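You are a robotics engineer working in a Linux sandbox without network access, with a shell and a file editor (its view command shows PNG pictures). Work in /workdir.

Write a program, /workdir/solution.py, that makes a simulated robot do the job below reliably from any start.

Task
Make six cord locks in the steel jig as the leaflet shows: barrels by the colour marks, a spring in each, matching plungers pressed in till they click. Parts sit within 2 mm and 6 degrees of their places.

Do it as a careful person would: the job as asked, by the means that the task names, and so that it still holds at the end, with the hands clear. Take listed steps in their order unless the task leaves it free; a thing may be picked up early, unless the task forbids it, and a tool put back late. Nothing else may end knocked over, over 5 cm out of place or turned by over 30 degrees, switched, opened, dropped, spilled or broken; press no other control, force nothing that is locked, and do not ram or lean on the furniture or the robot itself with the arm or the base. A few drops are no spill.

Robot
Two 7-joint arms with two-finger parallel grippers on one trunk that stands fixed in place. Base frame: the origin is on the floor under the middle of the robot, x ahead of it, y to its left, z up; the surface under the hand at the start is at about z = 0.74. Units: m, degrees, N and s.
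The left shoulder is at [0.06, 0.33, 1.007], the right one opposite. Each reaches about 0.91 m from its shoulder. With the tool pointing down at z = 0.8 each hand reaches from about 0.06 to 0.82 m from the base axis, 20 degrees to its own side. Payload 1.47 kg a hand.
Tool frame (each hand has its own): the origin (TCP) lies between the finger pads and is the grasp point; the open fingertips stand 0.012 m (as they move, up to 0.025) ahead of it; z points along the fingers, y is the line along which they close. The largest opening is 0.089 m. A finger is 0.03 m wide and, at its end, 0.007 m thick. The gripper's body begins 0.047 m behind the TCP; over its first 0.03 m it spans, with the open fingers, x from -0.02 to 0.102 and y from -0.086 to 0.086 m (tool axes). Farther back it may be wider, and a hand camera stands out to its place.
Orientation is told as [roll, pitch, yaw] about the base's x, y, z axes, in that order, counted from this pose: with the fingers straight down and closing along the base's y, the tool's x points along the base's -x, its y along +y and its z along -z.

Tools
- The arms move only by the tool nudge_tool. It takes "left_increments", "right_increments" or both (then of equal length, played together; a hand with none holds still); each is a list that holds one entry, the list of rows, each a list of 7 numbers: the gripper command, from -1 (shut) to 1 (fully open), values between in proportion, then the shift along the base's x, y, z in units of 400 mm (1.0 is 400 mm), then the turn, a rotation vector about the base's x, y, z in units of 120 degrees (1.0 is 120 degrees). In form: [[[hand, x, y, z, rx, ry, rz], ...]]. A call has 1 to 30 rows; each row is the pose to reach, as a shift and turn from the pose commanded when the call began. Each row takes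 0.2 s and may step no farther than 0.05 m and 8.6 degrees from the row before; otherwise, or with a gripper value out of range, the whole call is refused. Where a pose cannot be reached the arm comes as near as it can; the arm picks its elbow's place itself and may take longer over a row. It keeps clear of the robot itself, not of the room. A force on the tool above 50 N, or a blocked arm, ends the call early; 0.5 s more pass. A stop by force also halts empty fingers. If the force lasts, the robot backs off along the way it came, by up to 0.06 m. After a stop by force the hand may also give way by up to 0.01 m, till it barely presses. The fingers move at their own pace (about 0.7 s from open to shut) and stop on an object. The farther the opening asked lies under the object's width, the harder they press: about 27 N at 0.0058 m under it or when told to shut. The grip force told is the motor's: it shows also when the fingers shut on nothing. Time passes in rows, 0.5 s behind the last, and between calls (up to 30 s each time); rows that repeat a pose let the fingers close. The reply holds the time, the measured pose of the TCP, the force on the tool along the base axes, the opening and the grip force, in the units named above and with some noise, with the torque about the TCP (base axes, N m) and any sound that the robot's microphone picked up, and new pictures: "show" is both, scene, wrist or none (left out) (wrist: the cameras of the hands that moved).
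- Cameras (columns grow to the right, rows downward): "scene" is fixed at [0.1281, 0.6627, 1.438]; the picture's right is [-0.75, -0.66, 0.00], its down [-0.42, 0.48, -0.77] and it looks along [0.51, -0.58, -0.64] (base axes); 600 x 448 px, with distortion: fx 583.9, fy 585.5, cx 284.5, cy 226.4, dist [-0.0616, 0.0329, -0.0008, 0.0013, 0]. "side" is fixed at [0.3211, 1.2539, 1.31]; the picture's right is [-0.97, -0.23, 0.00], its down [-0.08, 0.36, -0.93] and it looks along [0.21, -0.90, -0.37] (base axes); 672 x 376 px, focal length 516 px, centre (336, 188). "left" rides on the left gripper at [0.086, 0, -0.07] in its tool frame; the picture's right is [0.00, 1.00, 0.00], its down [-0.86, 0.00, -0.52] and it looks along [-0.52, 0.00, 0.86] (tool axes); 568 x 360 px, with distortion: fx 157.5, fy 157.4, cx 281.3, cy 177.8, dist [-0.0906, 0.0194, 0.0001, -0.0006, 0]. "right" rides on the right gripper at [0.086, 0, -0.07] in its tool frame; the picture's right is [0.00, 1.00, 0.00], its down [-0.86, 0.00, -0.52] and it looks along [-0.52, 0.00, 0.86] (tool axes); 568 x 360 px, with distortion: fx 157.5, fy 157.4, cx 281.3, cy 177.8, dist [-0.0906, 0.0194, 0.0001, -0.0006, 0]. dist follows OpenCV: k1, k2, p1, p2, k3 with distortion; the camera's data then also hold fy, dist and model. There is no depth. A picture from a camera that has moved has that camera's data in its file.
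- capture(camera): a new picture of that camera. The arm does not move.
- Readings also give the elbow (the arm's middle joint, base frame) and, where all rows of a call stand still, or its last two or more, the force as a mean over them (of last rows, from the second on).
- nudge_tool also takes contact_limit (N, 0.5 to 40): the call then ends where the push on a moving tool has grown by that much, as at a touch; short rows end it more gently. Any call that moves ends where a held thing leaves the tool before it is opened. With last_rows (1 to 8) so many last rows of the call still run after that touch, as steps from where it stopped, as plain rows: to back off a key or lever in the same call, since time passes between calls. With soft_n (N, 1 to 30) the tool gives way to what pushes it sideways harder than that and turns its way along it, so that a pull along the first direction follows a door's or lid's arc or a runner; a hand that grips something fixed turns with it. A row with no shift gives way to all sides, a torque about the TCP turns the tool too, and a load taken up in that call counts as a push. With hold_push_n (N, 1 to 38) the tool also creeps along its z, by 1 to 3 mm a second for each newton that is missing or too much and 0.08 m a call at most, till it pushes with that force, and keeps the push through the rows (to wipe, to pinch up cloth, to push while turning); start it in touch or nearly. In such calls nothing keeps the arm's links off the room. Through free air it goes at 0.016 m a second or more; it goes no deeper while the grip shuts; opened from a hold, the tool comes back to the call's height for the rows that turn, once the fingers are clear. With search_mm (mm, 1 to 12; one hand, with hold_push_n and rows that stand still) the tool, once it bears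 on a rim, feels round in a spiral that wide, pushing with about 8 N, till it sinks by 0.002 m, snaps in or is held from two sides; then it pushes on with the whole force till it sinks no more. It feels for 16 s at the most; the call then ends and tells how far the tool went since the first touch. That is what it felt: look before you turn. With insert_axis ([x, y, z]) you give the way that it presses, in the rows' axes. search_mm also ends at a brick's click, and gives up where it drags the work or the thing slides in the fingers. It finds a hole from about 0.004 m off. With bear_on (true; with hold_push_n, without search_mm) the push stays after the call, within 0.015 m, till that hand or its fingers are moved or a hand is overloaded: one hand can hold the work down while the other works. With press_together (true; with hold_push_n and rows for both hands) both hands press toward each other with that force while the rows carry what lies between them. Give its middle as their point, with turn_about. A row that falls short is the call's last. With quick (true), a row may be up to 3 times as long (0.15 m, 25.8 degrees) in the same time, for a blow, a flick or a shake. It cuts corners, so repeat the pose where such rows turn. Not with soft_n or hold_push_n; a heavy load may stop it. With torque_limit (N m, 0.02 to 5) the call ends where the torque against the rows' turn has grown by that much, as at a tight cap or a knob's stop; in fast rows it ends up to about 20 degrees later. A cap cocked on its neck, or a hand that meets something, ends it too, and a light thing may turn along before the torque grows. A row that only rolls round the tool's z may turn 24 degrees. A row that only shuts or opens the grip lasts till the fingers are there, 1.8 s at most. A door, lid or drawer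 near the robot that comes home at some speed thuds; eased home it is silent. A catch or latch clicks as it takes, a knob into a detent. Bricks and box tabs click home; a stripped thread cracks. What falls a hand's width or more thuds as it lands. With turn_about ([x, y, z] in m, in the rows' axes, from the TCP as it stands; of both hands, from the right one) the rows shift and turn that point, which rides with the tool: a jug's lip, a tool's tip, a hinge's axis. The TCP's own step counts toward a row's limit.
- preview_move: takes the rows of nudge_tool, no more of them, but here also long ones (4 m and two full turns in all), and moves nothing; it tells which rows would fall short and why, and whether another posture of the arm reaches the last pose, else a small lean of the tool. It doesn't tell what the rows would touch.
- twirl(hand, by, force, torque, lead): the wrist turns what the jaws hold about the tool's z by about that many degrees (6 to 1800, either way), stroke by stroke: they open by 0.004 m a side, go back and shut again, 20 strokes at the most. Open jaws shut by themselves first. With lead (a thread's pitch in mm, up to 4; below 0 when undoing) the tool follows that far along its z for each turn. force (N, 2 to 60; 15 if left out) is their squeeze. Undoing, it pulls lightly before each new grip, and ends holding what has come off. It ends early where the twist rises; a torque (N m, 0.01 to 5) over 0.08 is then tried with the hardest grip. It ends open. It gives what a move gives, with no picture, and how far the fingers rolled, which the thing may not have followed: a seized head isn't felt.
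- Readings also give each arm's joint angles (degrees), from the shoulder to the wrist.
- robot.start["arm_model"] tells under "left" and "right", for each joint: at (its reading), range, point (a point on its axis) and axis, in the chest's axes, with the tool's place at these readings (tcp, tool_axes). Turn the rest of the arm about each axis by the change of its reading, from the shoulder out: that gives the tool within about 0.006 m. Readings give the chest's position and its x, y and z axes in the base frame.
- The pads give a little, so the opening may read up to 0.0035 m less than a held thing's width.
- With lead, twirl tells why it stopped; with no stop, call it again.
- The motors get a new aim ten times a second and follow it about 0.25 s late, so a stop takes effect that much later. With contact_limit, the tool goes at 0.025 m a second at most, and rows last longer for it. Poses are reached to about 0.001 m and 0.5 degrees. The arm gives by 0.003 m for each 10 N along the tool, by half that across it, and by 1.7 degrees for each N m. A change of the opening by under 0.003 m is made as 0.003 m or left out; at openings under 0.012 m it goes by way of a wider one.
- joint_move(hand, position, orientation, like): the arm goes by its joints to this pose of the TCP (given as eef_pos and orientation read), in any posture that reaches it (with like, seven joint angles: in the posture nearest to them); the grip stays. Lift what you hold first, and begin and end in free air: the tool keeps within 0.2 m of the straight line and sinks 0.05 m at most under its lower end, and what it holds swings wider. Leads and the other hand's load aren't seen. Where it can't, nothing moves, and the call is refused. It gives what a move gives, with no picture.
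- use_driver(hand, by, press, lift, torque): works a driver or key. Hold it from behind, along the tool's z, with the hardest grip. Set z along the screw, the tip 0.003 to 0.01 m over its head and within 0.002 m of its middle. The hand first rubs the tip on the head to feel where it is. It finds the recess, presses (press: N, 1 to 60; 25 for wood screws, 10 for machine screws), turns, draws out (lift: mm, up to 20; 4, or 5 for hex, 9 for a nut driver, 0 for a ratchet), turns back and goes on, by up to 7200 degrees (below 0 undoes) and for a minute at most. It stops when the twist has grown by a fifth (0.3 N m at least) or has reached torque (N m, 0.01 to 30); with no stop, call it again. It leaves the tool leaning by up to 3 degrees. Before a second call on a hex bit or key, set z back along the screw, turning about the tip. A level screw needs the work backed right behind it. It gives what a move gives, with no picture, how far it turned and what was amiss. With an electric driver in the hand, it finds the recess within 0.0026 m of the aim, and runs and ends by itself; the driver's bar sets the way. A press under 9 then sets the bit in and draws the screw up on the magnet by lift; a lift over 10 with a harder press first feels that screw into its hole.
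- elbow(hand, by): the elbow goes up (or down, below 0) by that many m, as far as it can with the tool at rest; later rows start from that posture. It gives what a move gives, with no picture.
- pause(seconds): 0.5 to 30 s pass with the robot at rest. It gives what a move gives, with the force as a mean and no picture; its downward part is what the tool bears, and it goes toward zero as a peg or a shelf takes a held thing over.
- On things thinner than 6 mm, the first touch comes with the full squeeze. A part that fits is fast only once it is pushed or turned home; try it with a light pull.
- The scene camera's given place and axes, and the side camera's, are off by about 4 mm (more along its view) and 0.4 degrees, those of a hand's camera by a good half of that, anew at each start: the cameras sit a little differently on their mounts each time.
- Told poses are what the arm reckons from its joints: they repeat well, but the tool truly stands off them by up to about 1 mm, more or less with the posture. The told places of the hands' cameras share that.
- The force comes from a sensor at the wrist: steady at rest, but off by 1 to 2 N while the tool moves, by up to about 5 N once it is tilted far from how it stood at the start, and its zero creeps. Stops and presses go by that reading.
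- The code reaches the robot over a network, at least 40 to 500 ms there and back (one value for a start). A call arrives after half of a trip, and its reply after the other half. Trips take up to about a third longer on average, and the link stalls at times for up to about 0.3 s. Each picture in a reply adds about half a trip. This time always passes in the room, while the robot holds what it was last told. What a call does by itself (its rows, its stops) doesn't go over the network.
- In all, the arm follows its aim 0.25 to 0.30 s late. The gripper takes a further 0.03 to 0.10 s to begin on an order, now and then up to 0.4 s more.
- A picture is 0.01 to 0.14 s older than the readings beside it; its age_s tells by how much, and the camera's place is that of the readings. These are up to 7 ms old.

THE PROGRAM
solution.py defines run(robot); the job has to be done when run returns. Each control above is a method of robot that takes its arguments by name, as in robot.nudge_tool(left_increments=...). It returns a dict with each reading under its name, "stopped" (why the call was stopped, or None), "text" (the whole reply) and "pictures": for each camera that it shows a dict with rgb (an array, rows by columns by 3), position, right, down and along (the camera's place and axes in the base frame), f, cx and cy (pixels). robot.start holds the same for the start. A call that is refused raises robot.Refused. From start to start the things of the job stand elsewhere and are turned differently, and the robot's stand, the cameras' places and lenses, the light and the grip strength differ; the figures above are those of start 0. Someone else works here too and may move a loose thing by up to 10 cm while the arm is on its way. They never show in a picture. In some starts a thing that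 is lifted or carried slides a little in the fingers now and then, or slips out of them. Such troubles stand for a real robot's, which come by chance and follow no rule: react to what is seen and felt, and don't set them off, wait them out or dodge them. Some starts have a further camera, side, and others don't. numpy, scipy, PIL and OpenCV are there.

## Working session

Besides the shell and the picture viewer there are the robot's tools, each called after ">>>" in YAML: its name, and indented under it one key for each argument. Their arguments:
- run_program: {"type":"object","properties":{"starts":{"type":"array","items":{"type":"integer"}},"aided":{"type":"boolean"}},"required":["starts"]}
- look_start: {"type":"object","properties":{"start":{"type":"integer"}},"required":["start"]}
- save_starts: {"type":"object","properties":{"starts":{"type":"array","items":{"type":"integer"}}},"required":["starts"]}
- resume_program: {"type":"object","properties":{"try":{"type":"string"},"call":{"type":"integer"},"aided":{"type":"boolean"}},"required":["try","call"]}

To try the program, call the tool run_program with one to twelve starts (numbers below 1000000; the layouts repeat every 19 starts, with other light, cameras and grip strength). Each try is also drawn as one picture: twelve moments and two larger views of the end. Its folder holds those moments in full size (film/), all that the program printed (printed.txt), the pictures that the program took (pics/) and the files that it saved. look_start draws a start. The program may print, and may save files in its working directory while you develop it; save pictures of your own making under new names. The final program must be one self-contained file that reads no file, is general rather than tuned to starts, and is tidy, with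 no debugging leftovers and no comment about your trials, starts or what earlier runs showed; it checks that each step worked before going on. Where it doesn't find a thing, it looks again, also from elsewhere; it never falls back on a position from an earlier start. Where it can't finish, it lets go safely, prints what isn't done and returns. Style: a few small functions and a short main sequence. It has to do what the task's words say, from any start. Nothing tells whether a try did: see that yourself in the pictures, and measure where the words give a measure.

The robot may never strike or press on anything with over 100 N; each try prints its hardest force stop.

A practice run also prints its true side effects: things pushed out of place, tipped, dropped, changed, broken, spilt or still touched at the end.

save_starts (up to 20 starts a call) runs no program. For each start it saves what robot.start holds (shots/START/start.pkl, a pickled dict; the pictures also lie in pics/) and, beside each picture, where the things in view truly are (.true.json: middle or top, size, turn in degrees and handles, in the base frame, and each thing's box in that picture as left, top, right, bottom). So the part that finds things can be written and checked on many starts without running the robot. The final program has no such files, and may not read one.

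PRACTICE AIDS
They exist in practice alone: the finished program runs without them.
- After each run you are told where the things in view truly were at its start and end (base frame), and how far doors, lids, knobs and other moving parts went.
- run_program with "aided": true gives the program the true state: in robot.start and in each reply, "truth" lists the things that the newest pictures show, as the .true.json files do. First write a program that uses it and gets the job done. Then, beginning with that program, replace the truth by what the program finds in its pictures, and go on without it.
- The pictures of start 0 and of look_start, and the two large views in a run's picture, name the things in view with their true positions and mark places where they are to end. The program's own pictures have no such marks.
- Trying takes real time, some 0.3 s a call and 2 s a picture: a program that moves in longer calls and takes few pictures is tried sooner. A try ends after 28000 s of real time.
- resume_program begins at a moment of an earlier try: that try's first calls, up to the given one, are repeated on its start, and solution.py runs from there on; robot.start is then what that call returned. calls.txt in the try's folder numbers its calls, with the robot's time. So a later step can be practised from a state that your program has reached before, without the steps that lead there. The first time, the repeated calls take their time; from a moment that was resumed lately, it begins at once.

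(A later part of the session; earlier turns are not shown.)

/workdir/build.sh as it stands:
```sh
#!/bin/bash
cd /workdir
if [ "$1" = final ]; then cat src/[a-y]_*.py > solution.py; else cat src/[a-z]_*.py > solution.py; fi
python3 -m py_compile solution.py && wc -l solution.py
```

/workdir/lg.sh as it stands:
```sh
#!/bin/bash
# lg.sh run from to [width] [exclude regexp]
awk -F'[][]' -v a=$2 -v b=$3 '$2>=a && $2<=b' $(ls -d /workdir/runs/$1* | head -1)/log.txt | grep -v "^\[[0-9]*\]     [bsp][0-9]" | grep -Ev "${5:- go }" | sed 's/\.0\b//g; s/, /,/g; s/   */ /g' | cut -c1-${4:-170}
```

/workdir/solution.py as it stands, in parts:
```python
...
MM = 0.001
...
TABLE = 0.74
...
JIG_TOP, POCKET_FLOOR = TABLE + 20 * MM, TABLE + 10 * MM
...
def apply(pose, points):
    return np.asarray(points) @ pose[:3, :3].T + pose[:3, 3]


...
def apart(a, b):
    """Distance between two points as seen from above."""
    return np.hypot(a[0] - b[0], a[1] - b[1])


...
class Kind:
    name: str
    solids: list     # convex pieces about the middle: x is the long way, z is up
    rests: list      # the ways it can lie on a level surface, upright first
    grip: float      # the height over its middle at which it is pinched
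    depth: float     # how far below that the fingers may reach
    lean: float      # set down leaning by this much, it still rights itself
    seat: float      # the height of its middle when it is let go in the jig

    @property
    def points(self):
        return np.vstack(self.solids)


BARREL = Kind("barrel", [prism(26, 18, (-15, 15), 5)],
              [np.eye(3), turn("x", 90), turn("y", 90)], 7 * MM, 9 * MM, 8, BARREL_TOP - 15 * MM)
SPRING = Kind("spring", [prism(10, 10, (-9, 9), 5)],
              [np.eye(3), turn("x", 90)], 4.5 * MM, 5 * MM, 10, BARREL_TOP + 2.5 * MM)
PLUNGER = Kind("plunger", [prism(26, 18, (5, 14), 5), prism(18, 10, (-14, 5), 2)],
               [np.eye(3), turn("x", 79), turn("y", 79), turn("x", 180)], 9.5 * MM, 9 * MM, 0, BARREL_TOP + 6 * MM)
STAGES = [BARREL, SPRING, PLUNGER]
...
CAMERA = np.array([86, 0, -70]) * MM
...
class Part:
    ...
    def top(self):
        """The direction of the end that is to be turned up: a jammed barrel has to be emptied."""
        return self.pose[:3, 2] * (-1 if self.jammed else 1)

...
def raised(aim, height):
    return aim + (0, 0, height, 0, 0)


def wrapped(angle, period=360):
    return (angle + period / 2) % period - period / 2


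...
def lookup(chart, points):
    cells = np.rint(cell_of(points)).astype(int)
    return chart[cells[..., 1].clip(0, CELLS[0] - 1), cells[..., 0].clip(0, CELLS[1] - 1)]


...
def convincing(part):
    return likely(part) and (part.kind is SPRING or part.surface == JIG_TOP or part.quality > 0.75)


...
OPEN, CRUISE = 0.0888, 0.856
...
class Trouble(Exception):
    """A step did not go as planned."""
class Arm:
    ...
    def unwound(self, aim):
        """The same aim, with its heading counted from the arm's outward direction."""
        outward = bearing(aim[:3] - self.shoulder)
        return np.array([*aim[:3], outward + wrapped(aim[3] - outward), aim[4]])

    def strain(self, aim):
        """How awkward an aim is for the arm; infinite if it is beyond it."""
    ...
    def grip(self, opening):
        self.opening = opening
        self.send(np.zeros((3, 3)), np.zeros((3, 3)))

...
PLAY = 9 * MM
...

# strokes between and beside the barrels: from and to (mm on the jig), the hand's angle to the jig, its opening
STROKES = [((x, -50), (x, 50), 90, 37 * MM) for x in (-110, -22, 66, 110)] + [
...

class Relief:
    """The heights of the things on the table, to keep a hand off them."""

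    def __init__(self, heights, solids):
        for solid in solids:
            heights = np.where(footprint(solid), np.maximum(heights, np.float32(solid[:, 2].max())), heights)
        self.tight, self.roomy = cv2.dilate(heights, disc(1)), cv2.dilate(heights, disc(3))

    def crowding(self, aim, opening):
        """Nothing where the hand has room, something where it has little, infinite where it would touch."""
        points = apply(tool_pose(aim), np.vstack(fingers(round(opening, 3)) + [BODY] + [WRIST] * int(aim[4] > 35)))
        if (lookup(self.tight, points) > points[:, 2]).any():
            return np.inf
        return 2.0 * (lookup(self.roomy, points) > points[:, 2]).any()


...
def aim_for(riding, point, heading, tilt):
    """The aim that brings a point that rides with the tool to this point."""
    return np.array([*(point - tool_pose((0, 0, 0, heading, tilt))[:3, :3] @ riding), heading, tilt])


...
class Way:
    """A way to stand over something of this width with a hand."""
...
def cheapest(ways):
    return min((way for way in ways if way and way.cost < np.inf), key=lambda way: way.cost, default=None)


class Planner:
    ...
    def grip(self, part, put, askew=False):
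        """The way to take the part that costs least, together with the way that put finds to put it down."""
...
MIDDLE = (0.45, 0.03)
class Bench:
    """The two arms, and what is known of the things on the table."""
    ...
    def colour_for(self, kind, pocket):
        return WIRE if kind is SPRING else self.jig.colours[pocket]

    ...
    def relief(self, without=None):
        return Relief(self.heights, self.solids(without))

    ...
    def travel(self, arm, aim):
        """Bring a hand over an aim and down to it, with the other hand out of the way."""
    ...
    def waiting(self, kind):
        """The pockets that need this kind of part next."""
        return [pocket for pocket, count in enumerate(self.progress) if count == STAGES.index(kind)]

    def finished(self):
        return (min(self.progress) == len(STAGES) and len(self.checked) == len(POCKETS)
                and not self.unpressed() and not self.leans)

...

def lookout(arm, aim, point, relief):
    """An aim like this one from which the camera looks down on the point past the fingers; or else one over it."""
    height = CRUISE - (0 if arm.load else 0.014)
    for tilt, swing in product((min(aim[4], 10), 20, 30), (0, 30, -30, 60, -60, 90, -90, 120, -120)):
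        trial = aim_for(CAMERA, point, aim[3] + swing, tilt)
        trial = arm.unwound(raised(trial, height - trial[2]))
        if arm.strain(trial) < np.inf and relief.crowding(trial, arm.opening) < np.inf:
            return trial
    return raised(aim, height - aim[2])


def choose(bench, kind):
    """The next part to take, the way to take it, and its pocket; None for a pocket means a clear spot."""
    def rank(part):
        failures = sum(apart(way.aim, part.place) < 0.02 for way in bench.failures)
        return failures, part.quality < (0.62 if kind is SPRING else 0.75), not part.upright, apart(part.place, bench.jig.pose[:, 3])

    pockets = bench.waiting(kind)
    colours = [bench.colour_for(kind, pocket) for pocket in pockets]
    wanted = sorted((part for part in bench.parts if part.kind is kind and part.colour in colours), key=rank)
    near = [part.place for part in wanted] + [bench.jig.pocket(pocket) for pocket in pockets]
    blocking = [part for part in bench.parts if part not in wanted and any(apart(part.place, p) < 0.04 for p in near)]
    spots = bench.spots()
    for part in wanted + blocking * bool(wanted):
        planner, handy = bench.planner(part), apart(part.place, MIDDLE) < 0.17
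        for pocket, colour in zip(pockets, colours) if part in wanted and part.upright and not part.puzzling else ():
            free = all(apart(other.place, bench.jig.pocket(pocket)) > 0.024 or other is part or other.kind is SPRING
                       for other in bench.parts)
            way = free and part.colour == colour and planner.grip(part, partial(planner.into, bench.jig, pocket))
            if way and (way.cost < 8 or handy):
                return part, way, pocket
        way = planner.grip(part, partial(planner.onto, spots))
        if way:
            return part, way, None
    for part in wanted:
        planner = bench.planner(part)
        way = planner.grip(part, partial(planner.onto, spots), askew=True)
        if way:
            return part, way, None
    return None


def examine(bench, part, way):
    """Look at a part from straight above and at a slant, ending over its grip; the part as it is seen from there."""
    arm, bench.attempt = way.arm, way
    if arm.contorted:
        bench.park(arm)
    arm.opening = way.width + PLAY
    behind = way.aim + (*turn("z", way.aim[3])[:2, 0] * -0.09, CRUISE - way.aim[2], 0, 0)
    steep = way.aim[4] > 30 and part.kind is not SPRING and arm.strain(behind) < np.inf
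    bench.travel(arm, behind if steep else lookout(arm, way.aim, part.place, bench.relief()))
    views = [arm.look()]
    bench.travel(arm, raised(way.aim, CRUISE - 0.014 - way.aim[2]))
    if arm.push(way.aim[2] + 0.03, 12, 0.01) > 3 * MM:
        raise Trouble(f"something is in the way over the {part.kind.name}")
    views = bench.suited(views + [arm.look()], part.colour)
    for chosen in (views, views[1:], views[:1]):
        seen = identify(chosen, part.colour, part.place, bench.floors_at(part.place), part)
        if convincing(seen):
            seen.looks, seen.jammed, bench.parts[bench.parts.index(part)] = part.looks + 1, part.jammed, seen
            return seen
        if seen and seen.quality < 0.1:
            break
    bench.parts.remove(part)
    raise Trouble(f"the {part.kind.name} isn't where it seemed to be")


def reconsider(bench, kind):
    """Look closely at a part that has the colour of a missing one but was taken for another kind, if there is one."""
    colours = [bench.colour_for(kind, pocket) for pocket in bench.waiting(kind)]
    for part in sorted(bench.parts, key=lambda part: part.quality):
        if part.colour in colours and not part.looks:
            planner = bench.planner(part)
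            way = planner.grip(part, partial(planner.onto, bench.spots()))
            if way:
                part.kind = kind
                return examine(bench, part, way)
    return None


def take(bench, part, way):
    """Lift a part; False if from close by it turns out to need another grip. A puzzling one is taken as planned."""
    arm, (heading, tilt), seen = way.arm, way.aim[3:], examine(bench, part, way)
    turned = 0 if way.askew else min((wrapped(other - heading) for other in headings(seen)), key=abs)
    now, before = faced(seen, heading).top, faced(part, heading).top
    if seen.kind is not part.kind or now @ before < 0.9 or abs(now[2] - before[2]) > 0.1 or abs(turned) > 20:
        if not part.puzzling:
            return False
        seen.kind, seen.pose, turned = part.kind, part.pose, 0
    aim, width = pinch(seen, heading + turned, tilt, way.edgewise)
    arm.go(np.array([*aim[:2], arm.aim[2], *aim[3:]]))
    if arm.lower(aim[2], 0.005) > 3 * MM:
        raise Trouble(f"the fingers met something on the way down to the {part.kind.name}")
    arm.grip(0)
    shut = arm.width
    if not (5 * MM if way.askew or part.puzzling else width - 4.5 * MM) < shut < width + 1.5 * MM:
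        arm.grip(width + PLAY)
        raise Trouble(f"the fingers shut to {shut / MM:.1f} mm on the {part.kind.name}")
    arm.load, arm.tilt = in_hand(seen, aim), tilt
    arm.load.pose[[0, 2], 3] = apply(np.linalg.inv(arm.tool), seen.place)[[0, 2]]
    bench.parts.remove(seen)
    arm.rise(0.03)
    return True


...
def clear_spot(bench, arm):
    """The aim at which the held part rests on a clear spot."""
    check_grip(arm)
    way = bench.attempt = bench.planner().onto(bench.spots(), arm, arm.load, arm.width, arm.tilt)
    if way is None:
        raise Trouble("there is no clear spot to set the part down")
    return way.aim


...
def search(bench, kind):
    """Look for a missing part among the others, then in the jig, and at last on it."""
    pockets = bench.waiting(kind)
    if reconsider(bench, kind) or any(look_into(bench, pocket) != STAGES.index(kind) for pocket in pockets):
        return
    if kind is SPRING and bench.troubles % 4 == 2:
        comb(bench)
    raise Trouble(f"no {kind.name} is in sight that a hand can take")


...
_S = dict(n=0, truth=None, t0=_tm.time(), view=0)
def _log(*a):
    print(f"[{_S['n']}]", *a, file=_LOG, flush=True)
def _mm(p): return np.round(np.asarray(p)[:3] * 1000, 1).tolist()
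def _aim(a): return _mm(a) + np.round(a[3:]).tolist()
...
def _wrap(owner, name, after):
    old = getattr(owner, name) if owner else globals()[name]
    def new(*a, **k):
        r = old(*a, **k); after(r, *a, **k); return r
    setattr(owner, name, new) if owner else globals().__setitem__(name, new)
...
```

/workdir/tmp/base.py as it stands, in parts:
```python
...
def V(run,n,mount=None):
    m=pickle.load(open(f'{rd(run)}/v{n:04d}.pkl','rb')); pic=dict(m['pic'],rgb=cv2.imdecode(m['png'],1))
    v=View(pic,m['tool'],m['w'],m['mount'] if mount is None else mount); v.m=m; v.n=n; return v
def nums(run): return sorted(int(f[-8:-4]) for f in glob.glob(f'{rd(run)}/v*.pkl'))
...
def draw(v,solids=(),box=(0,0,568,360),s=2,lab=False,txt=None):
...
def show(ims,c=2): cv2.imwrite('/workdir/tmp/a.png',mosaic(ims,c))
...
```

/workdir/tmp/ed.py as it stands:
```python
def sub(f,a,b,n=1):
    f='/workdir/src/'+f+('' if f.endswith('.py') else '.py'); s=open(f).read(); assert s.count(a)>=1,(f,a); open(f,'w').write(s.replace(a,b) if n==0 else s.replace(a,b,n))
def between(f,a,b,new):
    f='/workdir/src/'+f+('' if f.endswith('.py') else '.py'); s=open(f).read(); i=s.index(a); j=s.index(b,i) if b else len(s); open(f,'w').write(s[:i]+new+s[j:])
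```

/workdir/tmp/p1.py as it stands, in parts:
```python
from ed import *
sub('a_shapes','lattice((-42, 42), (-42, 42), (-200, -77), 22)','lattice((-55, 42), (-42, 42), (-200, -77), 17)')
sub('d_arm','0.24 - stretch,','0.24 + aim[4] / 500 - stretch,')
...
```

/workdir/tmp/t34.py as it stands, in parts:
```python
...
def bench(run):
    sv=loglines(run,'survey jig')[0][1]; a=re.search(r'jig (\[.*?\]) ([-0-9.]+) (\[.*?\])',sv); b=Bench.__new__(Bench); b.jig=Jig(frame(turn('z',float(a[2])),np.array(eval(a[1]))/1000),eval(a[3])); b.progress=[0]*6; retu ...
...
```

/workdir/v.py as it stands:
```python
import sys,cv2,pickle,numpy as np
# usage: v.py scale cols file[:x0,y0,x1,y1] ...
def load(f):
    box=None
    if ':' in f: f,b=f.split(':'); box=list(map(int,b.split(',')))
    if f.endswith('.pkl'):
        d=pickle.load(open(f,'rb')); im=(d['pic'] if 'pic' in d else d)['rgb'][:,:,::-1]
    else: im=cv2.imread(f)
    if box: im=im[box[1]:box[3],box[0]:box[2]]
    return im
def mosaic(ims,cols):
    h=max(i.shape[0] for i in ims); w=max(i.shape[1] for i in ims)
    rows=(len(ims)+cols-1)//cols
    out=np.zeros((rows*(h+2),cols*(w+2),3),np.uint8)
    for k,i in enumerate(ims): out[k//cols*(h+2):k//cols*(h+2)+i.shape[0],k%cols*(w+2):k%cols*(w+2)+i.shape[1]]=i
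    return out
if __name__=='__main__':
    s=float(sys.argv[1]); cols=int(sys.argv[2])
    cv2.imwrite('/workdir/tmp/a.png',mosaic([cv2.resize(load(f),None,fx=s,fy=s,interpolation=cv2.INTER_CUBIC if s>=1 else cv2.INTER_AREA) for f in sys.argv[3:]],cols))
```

```bash
cd /workdir; ./lg.sh 042_start10 96 104 260 XXX | grep -vE "seen"; ./lg.sh 042_start10 131 131 300 XXX| grep -v PHANT; grep "^\[131\]     " runs/042_start10/log.txt | head -1 | cut -c1-250;  cat > tmp/q.py <<'E'
from base import *
run='042_start10'
ims=[draw(V(run,k),s=1.3) for k in nums(run) if 94<k<110][:2]
show(ims,2)
E
cd tmp; python3 q.py; ls ../runs/042_start10/film
```

```text
[96] in hand TRUE yell barrel d=[0.5,0.3,0.2] yaw=174 tilt=1 w 17.9
[96] inspect 4 -> 0 
[97] go l [731.6,195.2,809.6,-6,0] J [10,54,3,63,-3,64,7]
[98] lower f=4 short=24.2 [731.6,195.2,808.8,-6,0] F [0.4,0.7,0.2] stop w 17.3
[99] lower f=4 short=24.2 [731.6,195.2,808.8,-6,0] F [0.3,0.7,0.5] stop w 17.3
[100] reply: ['the left tool went since the first touch: [-0.0032,0.004,0.0032]','stopped in row 3 (left hand): the held thing left the tool; the commanded pose is now the measured one']
[100] feel short=24.4 [729.6,199,812,-6,0]
[101] reply: ['the left tool went since the first touch: [-0.0028,0.0085,-0.004]']
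[101] feel short=21.2 [727.7,208.5,808.8,-6,0]
[101] Trouble: the barrel stops 21.2 mm short of its seat
[104] go l [379.5,470,959.3,-0,-0] J [-11,-23,-11,141,-5,63,-19]
[131] survey jig [665.4,195.5,760] -6.1 [2,4,3,4,3,2] board 1 progress [1,0,1,0,0,1] {'barrel': 3,'spring': 7,'plunger': 6} mounts [[-0.3,2,0.6],[1.6,0.9,2.2]]
[131] NEAR [([10,-70,-11],0),([-147,-95,-11],0)]
[131] CHOOSE barrel4@[801.8,384.7,754.8] up=[-0,-0,1] yaw=121 q=0.90 left [802.6,383.4,780.9,-59,20] cost 3.8 pocket 1
[131]     b4(802,385); p4L(662,91); p3L(800,-126); b4(661,542); p4(672,-114); p2L(853,38); p3(672,-57); p2L(749,105); b3L(733,194); s7(543,-120); s7(508,117); s7(469,-16); s7(618,-71); s7(668,124); s7(619,-41); s7L(650,172)
00_0s.png
01_37s.png
02_97s.png
03_122s.png
04_172s.png
05_263s.png
06_374s.png
07_519s.png
08_712s.png
09_839s.png
10_982s.png
11_1147s.png
```

View /workdir/tmp/a.png

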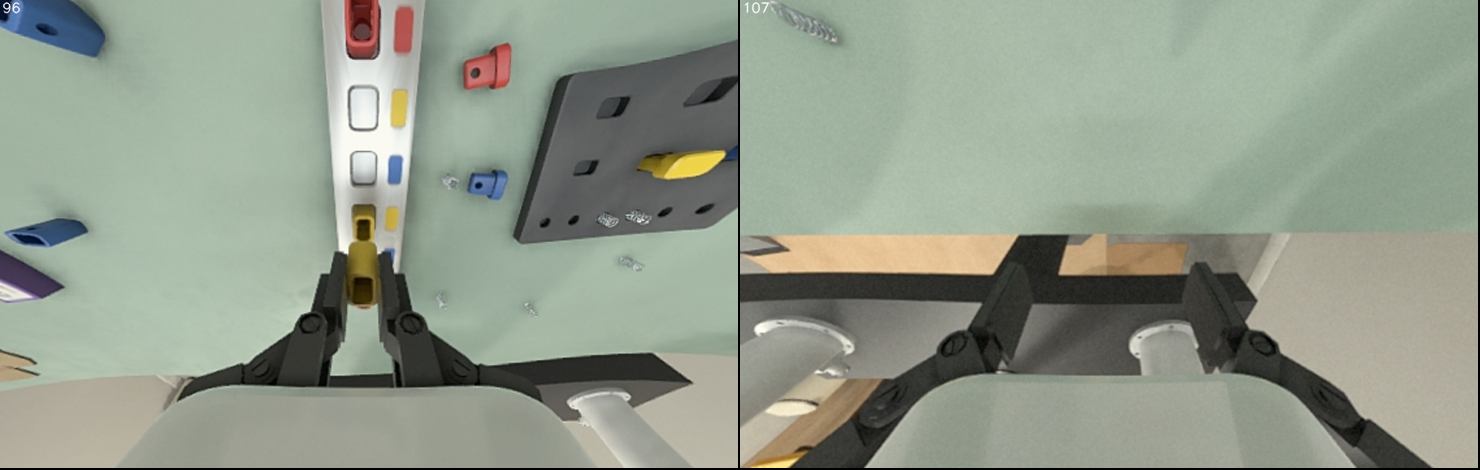

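```bash
cd /workdir; for s in 0 1 2 3 4 5 6 8 9 10 11; do echo "== $s"; sed -n '/PLACED/,$p' runs/042_start$s/log.txt | grep -E "PLACED -?[0-9]|NEAR|STROKE" | awk '/STROKE/{printf "%s", ($0 ~ /None$/ ? "." : "X"); next} /NEAR/{$1="";$2=""; if($0!=p) printf " %s ", $0; p=$0; next} {printf "P(%s,%s) ", $3,$4}' | sed 's/, /,/g; s/[][]//g; s/  */ /g' | cut -c1-420; echo; done
```

```text
== 0
P(-44,20) P(-110,-13) (-43,18,9,0),(-124,-58,-15,90) (-43,18,9,0) ..... (-40,59,-15,90) .....

== 1
P(-110,-17) P(91,1) (-109,-17,9,0),(91,1,9,0) (-110,-17,9,0),(91,1,9,0) ...X.. (159,-15,-15,90),(90,57,-15,90) (159,-15,-15,90) (159,-14,-15,90) .X....

== 2
P(-5,-19) P(-62,23) (-62,23,9,0),(-5,-18,9,0) (-5,-19,9,0),(-61,22,9,0) ...... (154,-15,-15,90),(-44,15,9,0) (-44,15,9,0) (-44,14,9,0) (-44,15,9,0) ...... (-55,57,-15,90) 

== 3
P(59,-23) P(48,-16) (58,-24,9,0),(49,-17,9,0) (58,-23,9,0),(49,-17,9,0) ..X... (64,-56,-11,0),(60,-8,9,0) (60,-8,9,0) (-109,6,1,0),(60,-8,9,0) (-110,6,1,0),(60,-8,9,0) ..... (-110,6,1,0),(83,-3,9,0) (-109,6,1,0),(83,-2,9,0) (-110,6,1,0),(83,-3,9,0) (-110,7,1,0),(83,-2,9,0) ...... (-110,6,1,0),(80,50,-15,90) 

== 4
P(-26,-22) P(-33,-12) (-21,-15,5,90),(-13,-72,-15,90) (-21,-14,5,90),(-110,6,1,0) ..X.. (10,-41,-15,90),(-110,6,1,0) (-109,6,1,0) (-110,6,1,0) (-110,7,1,0) .XX.. (-110,6,1,0) 

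== 5
P(114,-16) P(109,-16) (99,-8,5,90),(113,-39,-10,148) (99,-8,5,90) ..X... (98,43,-15,90) (-111,6,1,180) (-110,6,1,180) ...... (-110,5,1,180) (-111,6,1,180) .X.... (-110,6,1,180) 

== 6
P(8,-16) P(-1,14) (7,-14,9,0),(21,81,-15,90) (7,-14,9,0),(-110,7,1,0) .XX.X. (26,-8,9,0),(-110,7,1,0) ...... (37,-3,9,0),(-110,7,1,0) 

== 8
P(-111,-19) P(-116,22) (-111,-19,9,0),(-100,27,5,90) ...... (163,-17,-11,0),(-104,58,-15,90) (-110,6,1,0) ...... (-111,7,1,0) (-110,6,1,0) ......

== 9
P(-49,-12) P(52,-17) (126,-44,-15,90),(-48,3,5,90) (-47,3,5,90) .XX... (4,62,-15,90) ......

== 10
P(54,23) P(-23,-19) (10,-70,-11,0),(55,23,9,0),(-13,-79,-15,90) (11,-69,-11,0),(55,24,9,0) ..... (11,-70,-11,0),(85,16,9,0) (11,-69,-11,0),(86,16,9,0) (11,-70,-11,0),(85,16,9,0) ..... (11,-70,-11,0),(82,55,-15,90) 

== 11
P(54,-20) P(46,-18) (53,-8,5,90) (-110,5,1,180),(53,-8,5,90) (-110,5,1,180),(54,-8,5,90) .XXX.. (-110,6,1,180),(40,10,5,90) (-110,5,1,180),(40,10,5,90) (-109,5,1,180),(40,10,5,90) (-110,6,1,180),(40,10,5,90) 
```

```bash
cd /workdir; cat > tmp/p2.py <<'E'
from ed import *
between('e_plan','# strokes between','\n\nclass Relief','''# strokes beside and between the barrels: from and to (mm on the jig), the hand's angle to the jig, its opening
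STROKES = [((-160, -24), (150, -24), 60, 0), ((-160, 36), (150, 36), 120, 0)] + [
    ((x, -25), (x, 55), 90, 37 * MM) for x in (-110, -22, 66, 110)]
''')
between('f_job','def lookout(','def examine(','''def lookout(arm, aim, point, relief):
    """An aim like this one from which the camera looks down on the point past the fingers; or else one over it.

    A held part is best kept over the bare table meanwhile.
    """
    height = CRUISE - (0 if arm.load else 0.014)
    for tilt in (min(aim[4], 10), 20, 30):
        ways = []
        for swing in range(-120, 121, 20):
            trial = aim_for(CAMERA, point, aim[3] + swing, tilt)
            trial = arm.unwound(raised(trial, height - trial[2]))
            overhead = arm.load is not None and lookup(relief.roomy, trial) > TABLE + MM
            if arm.strain(trial) < np.inf and relief.crowding(trial, arm.opening) < np.inf:
                ways.append(Way(abs(swing) + 70 * overhead + 100 * apart(trial, arm.aim), arm, trial, 0))
        if ways:
            return cheapest(ways).aim
    return raised(aim, height - aim[2])


def shortlist(bench, kind):
    """The parts that a pocket waits for, best first; then those that are in their way or may be mistaken."""
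    def rank(part):
        failures = sum(apart(way.aim, part.place) < 0.02 for way in bench.failures)
        doubtful = part.quality < (0.62 if kind is SPRING else 0.75)
        return failures, doubtful, not part.upright, apart(part.place, bench.jig.pose[:, 3])

    wanted = sorted((part for part in bench.parts if part.kind is kind and bench.homes(part)), key=rank)
    near = [part.place for part in wanted] + [bench.jig.pocket(pocket) for pocket in bench.waiting(kind)]
    return wanted + [part for part in sorted(bench.parts, key=rank) if part not in wanted and (
        part.on_jig or any(apart(part.place, place) < 0.04 for place in near)
        or (part.kind is not SPRING and part.looks and part.quality < 0.8))]


def choose(bench, kind):
    """The next part to take, the way to take it, and its pocket; None for a pocket means a clear spot."""
    parts, spots = shortlist(bench, kind), bench.spots()
    for part in parts:
        planner, ready = bench.planner(part), part.kind is kind and part.upright and not part.puzzling
        for pocket in bench.homes(part) if ready else ():
            way = planner.grip(part, partial(planner.into, bench.jig, pocket))
            if way and (way.cost < 8 or apart(part.place, MIDDLE) < 0.17):
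                return part, way, pocket
        way = planner.grip(part, partial(planner.onto, spots))
        if way:
            return part, way, None
    for part in parts:
        planner = bench.planner(part)
        way = planner.grip(part, partial(planner.onto, spots), askew=True)
        if way:
            return part, way, None
    return None


''')
sub('f_job','''    def finished(self):''','''    def homes(self, part):
        """The pockets that wait for this part, and on which nothing else lies."""
        others = [other for other in self.parts if other is not part and other.kind is not SPRING]
        return [pocket for pocket in self.waiting(part.kind) if part.colour == self.colour_for(part.kind, pocket)
                and all(apart(other.place, self.jig.pocket(pocket)) > 0.024 for other in others)]

    def finished(self):''')
sub('a_shapes','''    @property
    def puzzling(self):''','''    @property
    def on_jig(self):
        return self.surface == JIG_TOP

    @property
    def puzzling(self):''')
sub('c_scene','part.surface == JIG_TOP or','part.on_jig or')
sub('f_job','if way.askew or part.puzzling else width - 4.5 * MM) < shut < width + 1.5 * MM:','if rough else width - 4.5 * MM) < shut < width + (8 if rough else 1.5) * MM:')
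sub('f_job','    shut = arm.width\n','    shut, rough = arm.width, way.askew or part.puzzling or part.on_jig\n')
sub('f_job','''    if way is None:
        raise Trouble(f"no hand can straighten''','''    if way is None:
        bench.progress[pocket] *= top.kind is PLUNGER
        raise Trouble(f"no hand can straighten''')
E
cd tmp; python3 p2.py; cd ..; ./build.sh
cat > tmp/exp13.py <<'E'

_X = dict(rng=np.random.default_rng(), left={"barrel": 1, "spring": 1, "plunger": 1})
_ins = insert
def insert(bench, arm, pocket):
    k, rng = arm.load.kind, _X["rng"]
    if not _X["left"][k.name] or rng.random() > 1 / len(bench.waiting(k)): return _ins(bench, arm, pocket)
    for _ in range(200):
        x, y = rng.uniform(-135, 135), rng.uniform(-33, 33)
        p = apply(bench.jig.pose, np.array([x, y, 0]) * MM)
        aim = arm.unwound(np.array([*p[:2], CRUISE, rng.uniform(-70, 70), arm.tilt]))
        if arm.strain(aim) < 6: break
    bench.travel(arm, aim); arm.grip(arm.width + PLAY); arm.grip(0); _X["left"][k.name] -= 1
    raise Trouble(f"DROP {k.name}{arm.load.colour} {round(x)} {round(y)}")
_sv = Bench.survey
def _s2(b):
    _sv(b); T = {tuple(np.round(np.array(t["centre"]) * 200)): t for t in sum(_S["all"], []) if any(k.name in t["name"] for k in STAGES)}
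    Q = [(t["name"][0] + t["name"].split()[-1][0], np.round(apply(np.linalg.inv(b.jig.pose), np.array(t["centre"])) * 1000).astype(int).tolist(), t["tilt"]) for t in T.values()]
    _log("NEAR", [q for q in Q if abs(q[1][0]) < 170 and abs(q[1][1]) < 60 and not (abs(q[1][1] - 6) < 2.5 and abs(wrapped(q[1][0] + 110, 44)) < 2.5 and q[2] % 180 < 3 and q[1][2] in (0, 1, 2, 4, 5, 6, 24, 25, 26))])
Bench.survey = _s2
_wrap(Arm, "shift", lambda r, a, v, *x, **k: k.get("contact_limit") == 6 and _log("   STROKE", a.side, _mm(v), _aim(a.aim), a.reply["stopped"]))
_print2 = print
def print(*a, **k):
    if "file" in k or a[0] != "Trouble:": return _print2(*a, **k)
    _log(*a)
E
cat tmp/exp13.py >> solution.py; sed -n '/^def take/,/^def check_grip/p' solution.py
```

```text
1562 solution.py
def take(bench, part, way):
    """Lift a part; False if from close by it turns out to need another grip. A puzzling one is taken as planned."""
    arm, (heading, tilt), seen = way.arm, way.aim[3:], examine(bench, part, way)
    turned = 0 if way.askew else min((wrapped(other - heading) for other in headings(seen)), key=abs)
    now, before = faced(seen, heading).top, faced(part, heading).top
    if seen.kind is not part.kind or now @ before < 0.9 or abs(now[2] - before[2]) > 0.1 or abs(turned) > 20:
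        if not part.puzzling:
            return False
        seen.kind, seen.pose, turned = part.kind, part.pose, 0
    aim, width = pinch(seen, heading + turned, tilt, way.edgewise)
    arm.go(np.array([*aim[:2], arm.aim[2], *aim[3:]]))
    if arm.lower(aim[2], 0.005) > 3 * MM:
        raise Trouble(f"the fingers met something on the way down to the {part.kind.name}")
    arm.grip(0)
    shut, rough = arm.width, way.askew or part.puzzling or part.on_jig
    if not (5 * MM if rough else width - 4.5 * MM) < shut < width + (8 if rough else 1.5) * MM:
        arm.grip(width + PLAY)
        raise Trouble(f"the fingers shut to {shut / MM:.1f} mm on the {part.kind.name}")
    arm.load, arm.tilt = in_hand(seen, aim), tilt
    arm.load.pose[[0, 2], 3] = apply(np.linalg.inv(arm.tool), seen.place)[[0, 2]]
    bench.parts.remove(seen)
    arm.rise(0.03)
    return True


def check_grip(arm):
```

```bash
cd /workdir; cat > tmp/p3.py <<'E'
from ed import *
sub('a_shapes','''    @property
    def puzzling(self):''','''    @property
    def doubtful(self):
        return self.quality < (0.62 if self.kind is SPRING else 0.75)

    @property
    def puzzling(self):''')
sub('f_job','''        doubtful = part.quality < (0.62 if kind is SPRING else 0.75)
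        return failures, doubtful,''','''        return failures, part.doubtful,''')
sub('c_scene','part.on_jig or part.quality > 0.75','part.on_jig or not part.doubtful')
sub('f_job','''    """Look at a part from straight above and at a slant, ending over its grip; the part as it is seen from there."""''',
'''    """Look at a part from straight above and at a slant, ending over its grip.

    Returns the part as it is seen from there, or None if it was doubtful and turns out to be nothing.
    """''')
sub('f_job','''    bench.parts.remove(part)
    raise Trouble(f"the {part.kind.name} isn't where it seemed to be")
''','''    bench.parts.remove(part)
    if not part.doubtful:
        raise Trouble(f"the {part.kind.name} isn't where it seemed to be")
    bench.failures.append(way)
    return None
''')
sub('f_job','''examine(bench, part, way)
    turned =''','''examine(bench, part, way)
    if seen is None:
        return False
    turned =''')
sub('f_job','''                return examine(bench, part, way)
    return None
''','''                examine(bench, part, way)
                return True
    return False
''')
sub('f_job','bench.troubles % 4 == 2','bench.troubles >= 2')
E
cd tmp; python3 p3.py; cd ..; ./build.sh; cat tmp/exp13.py >> solution.py
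```

```text
1574 solution.py
```

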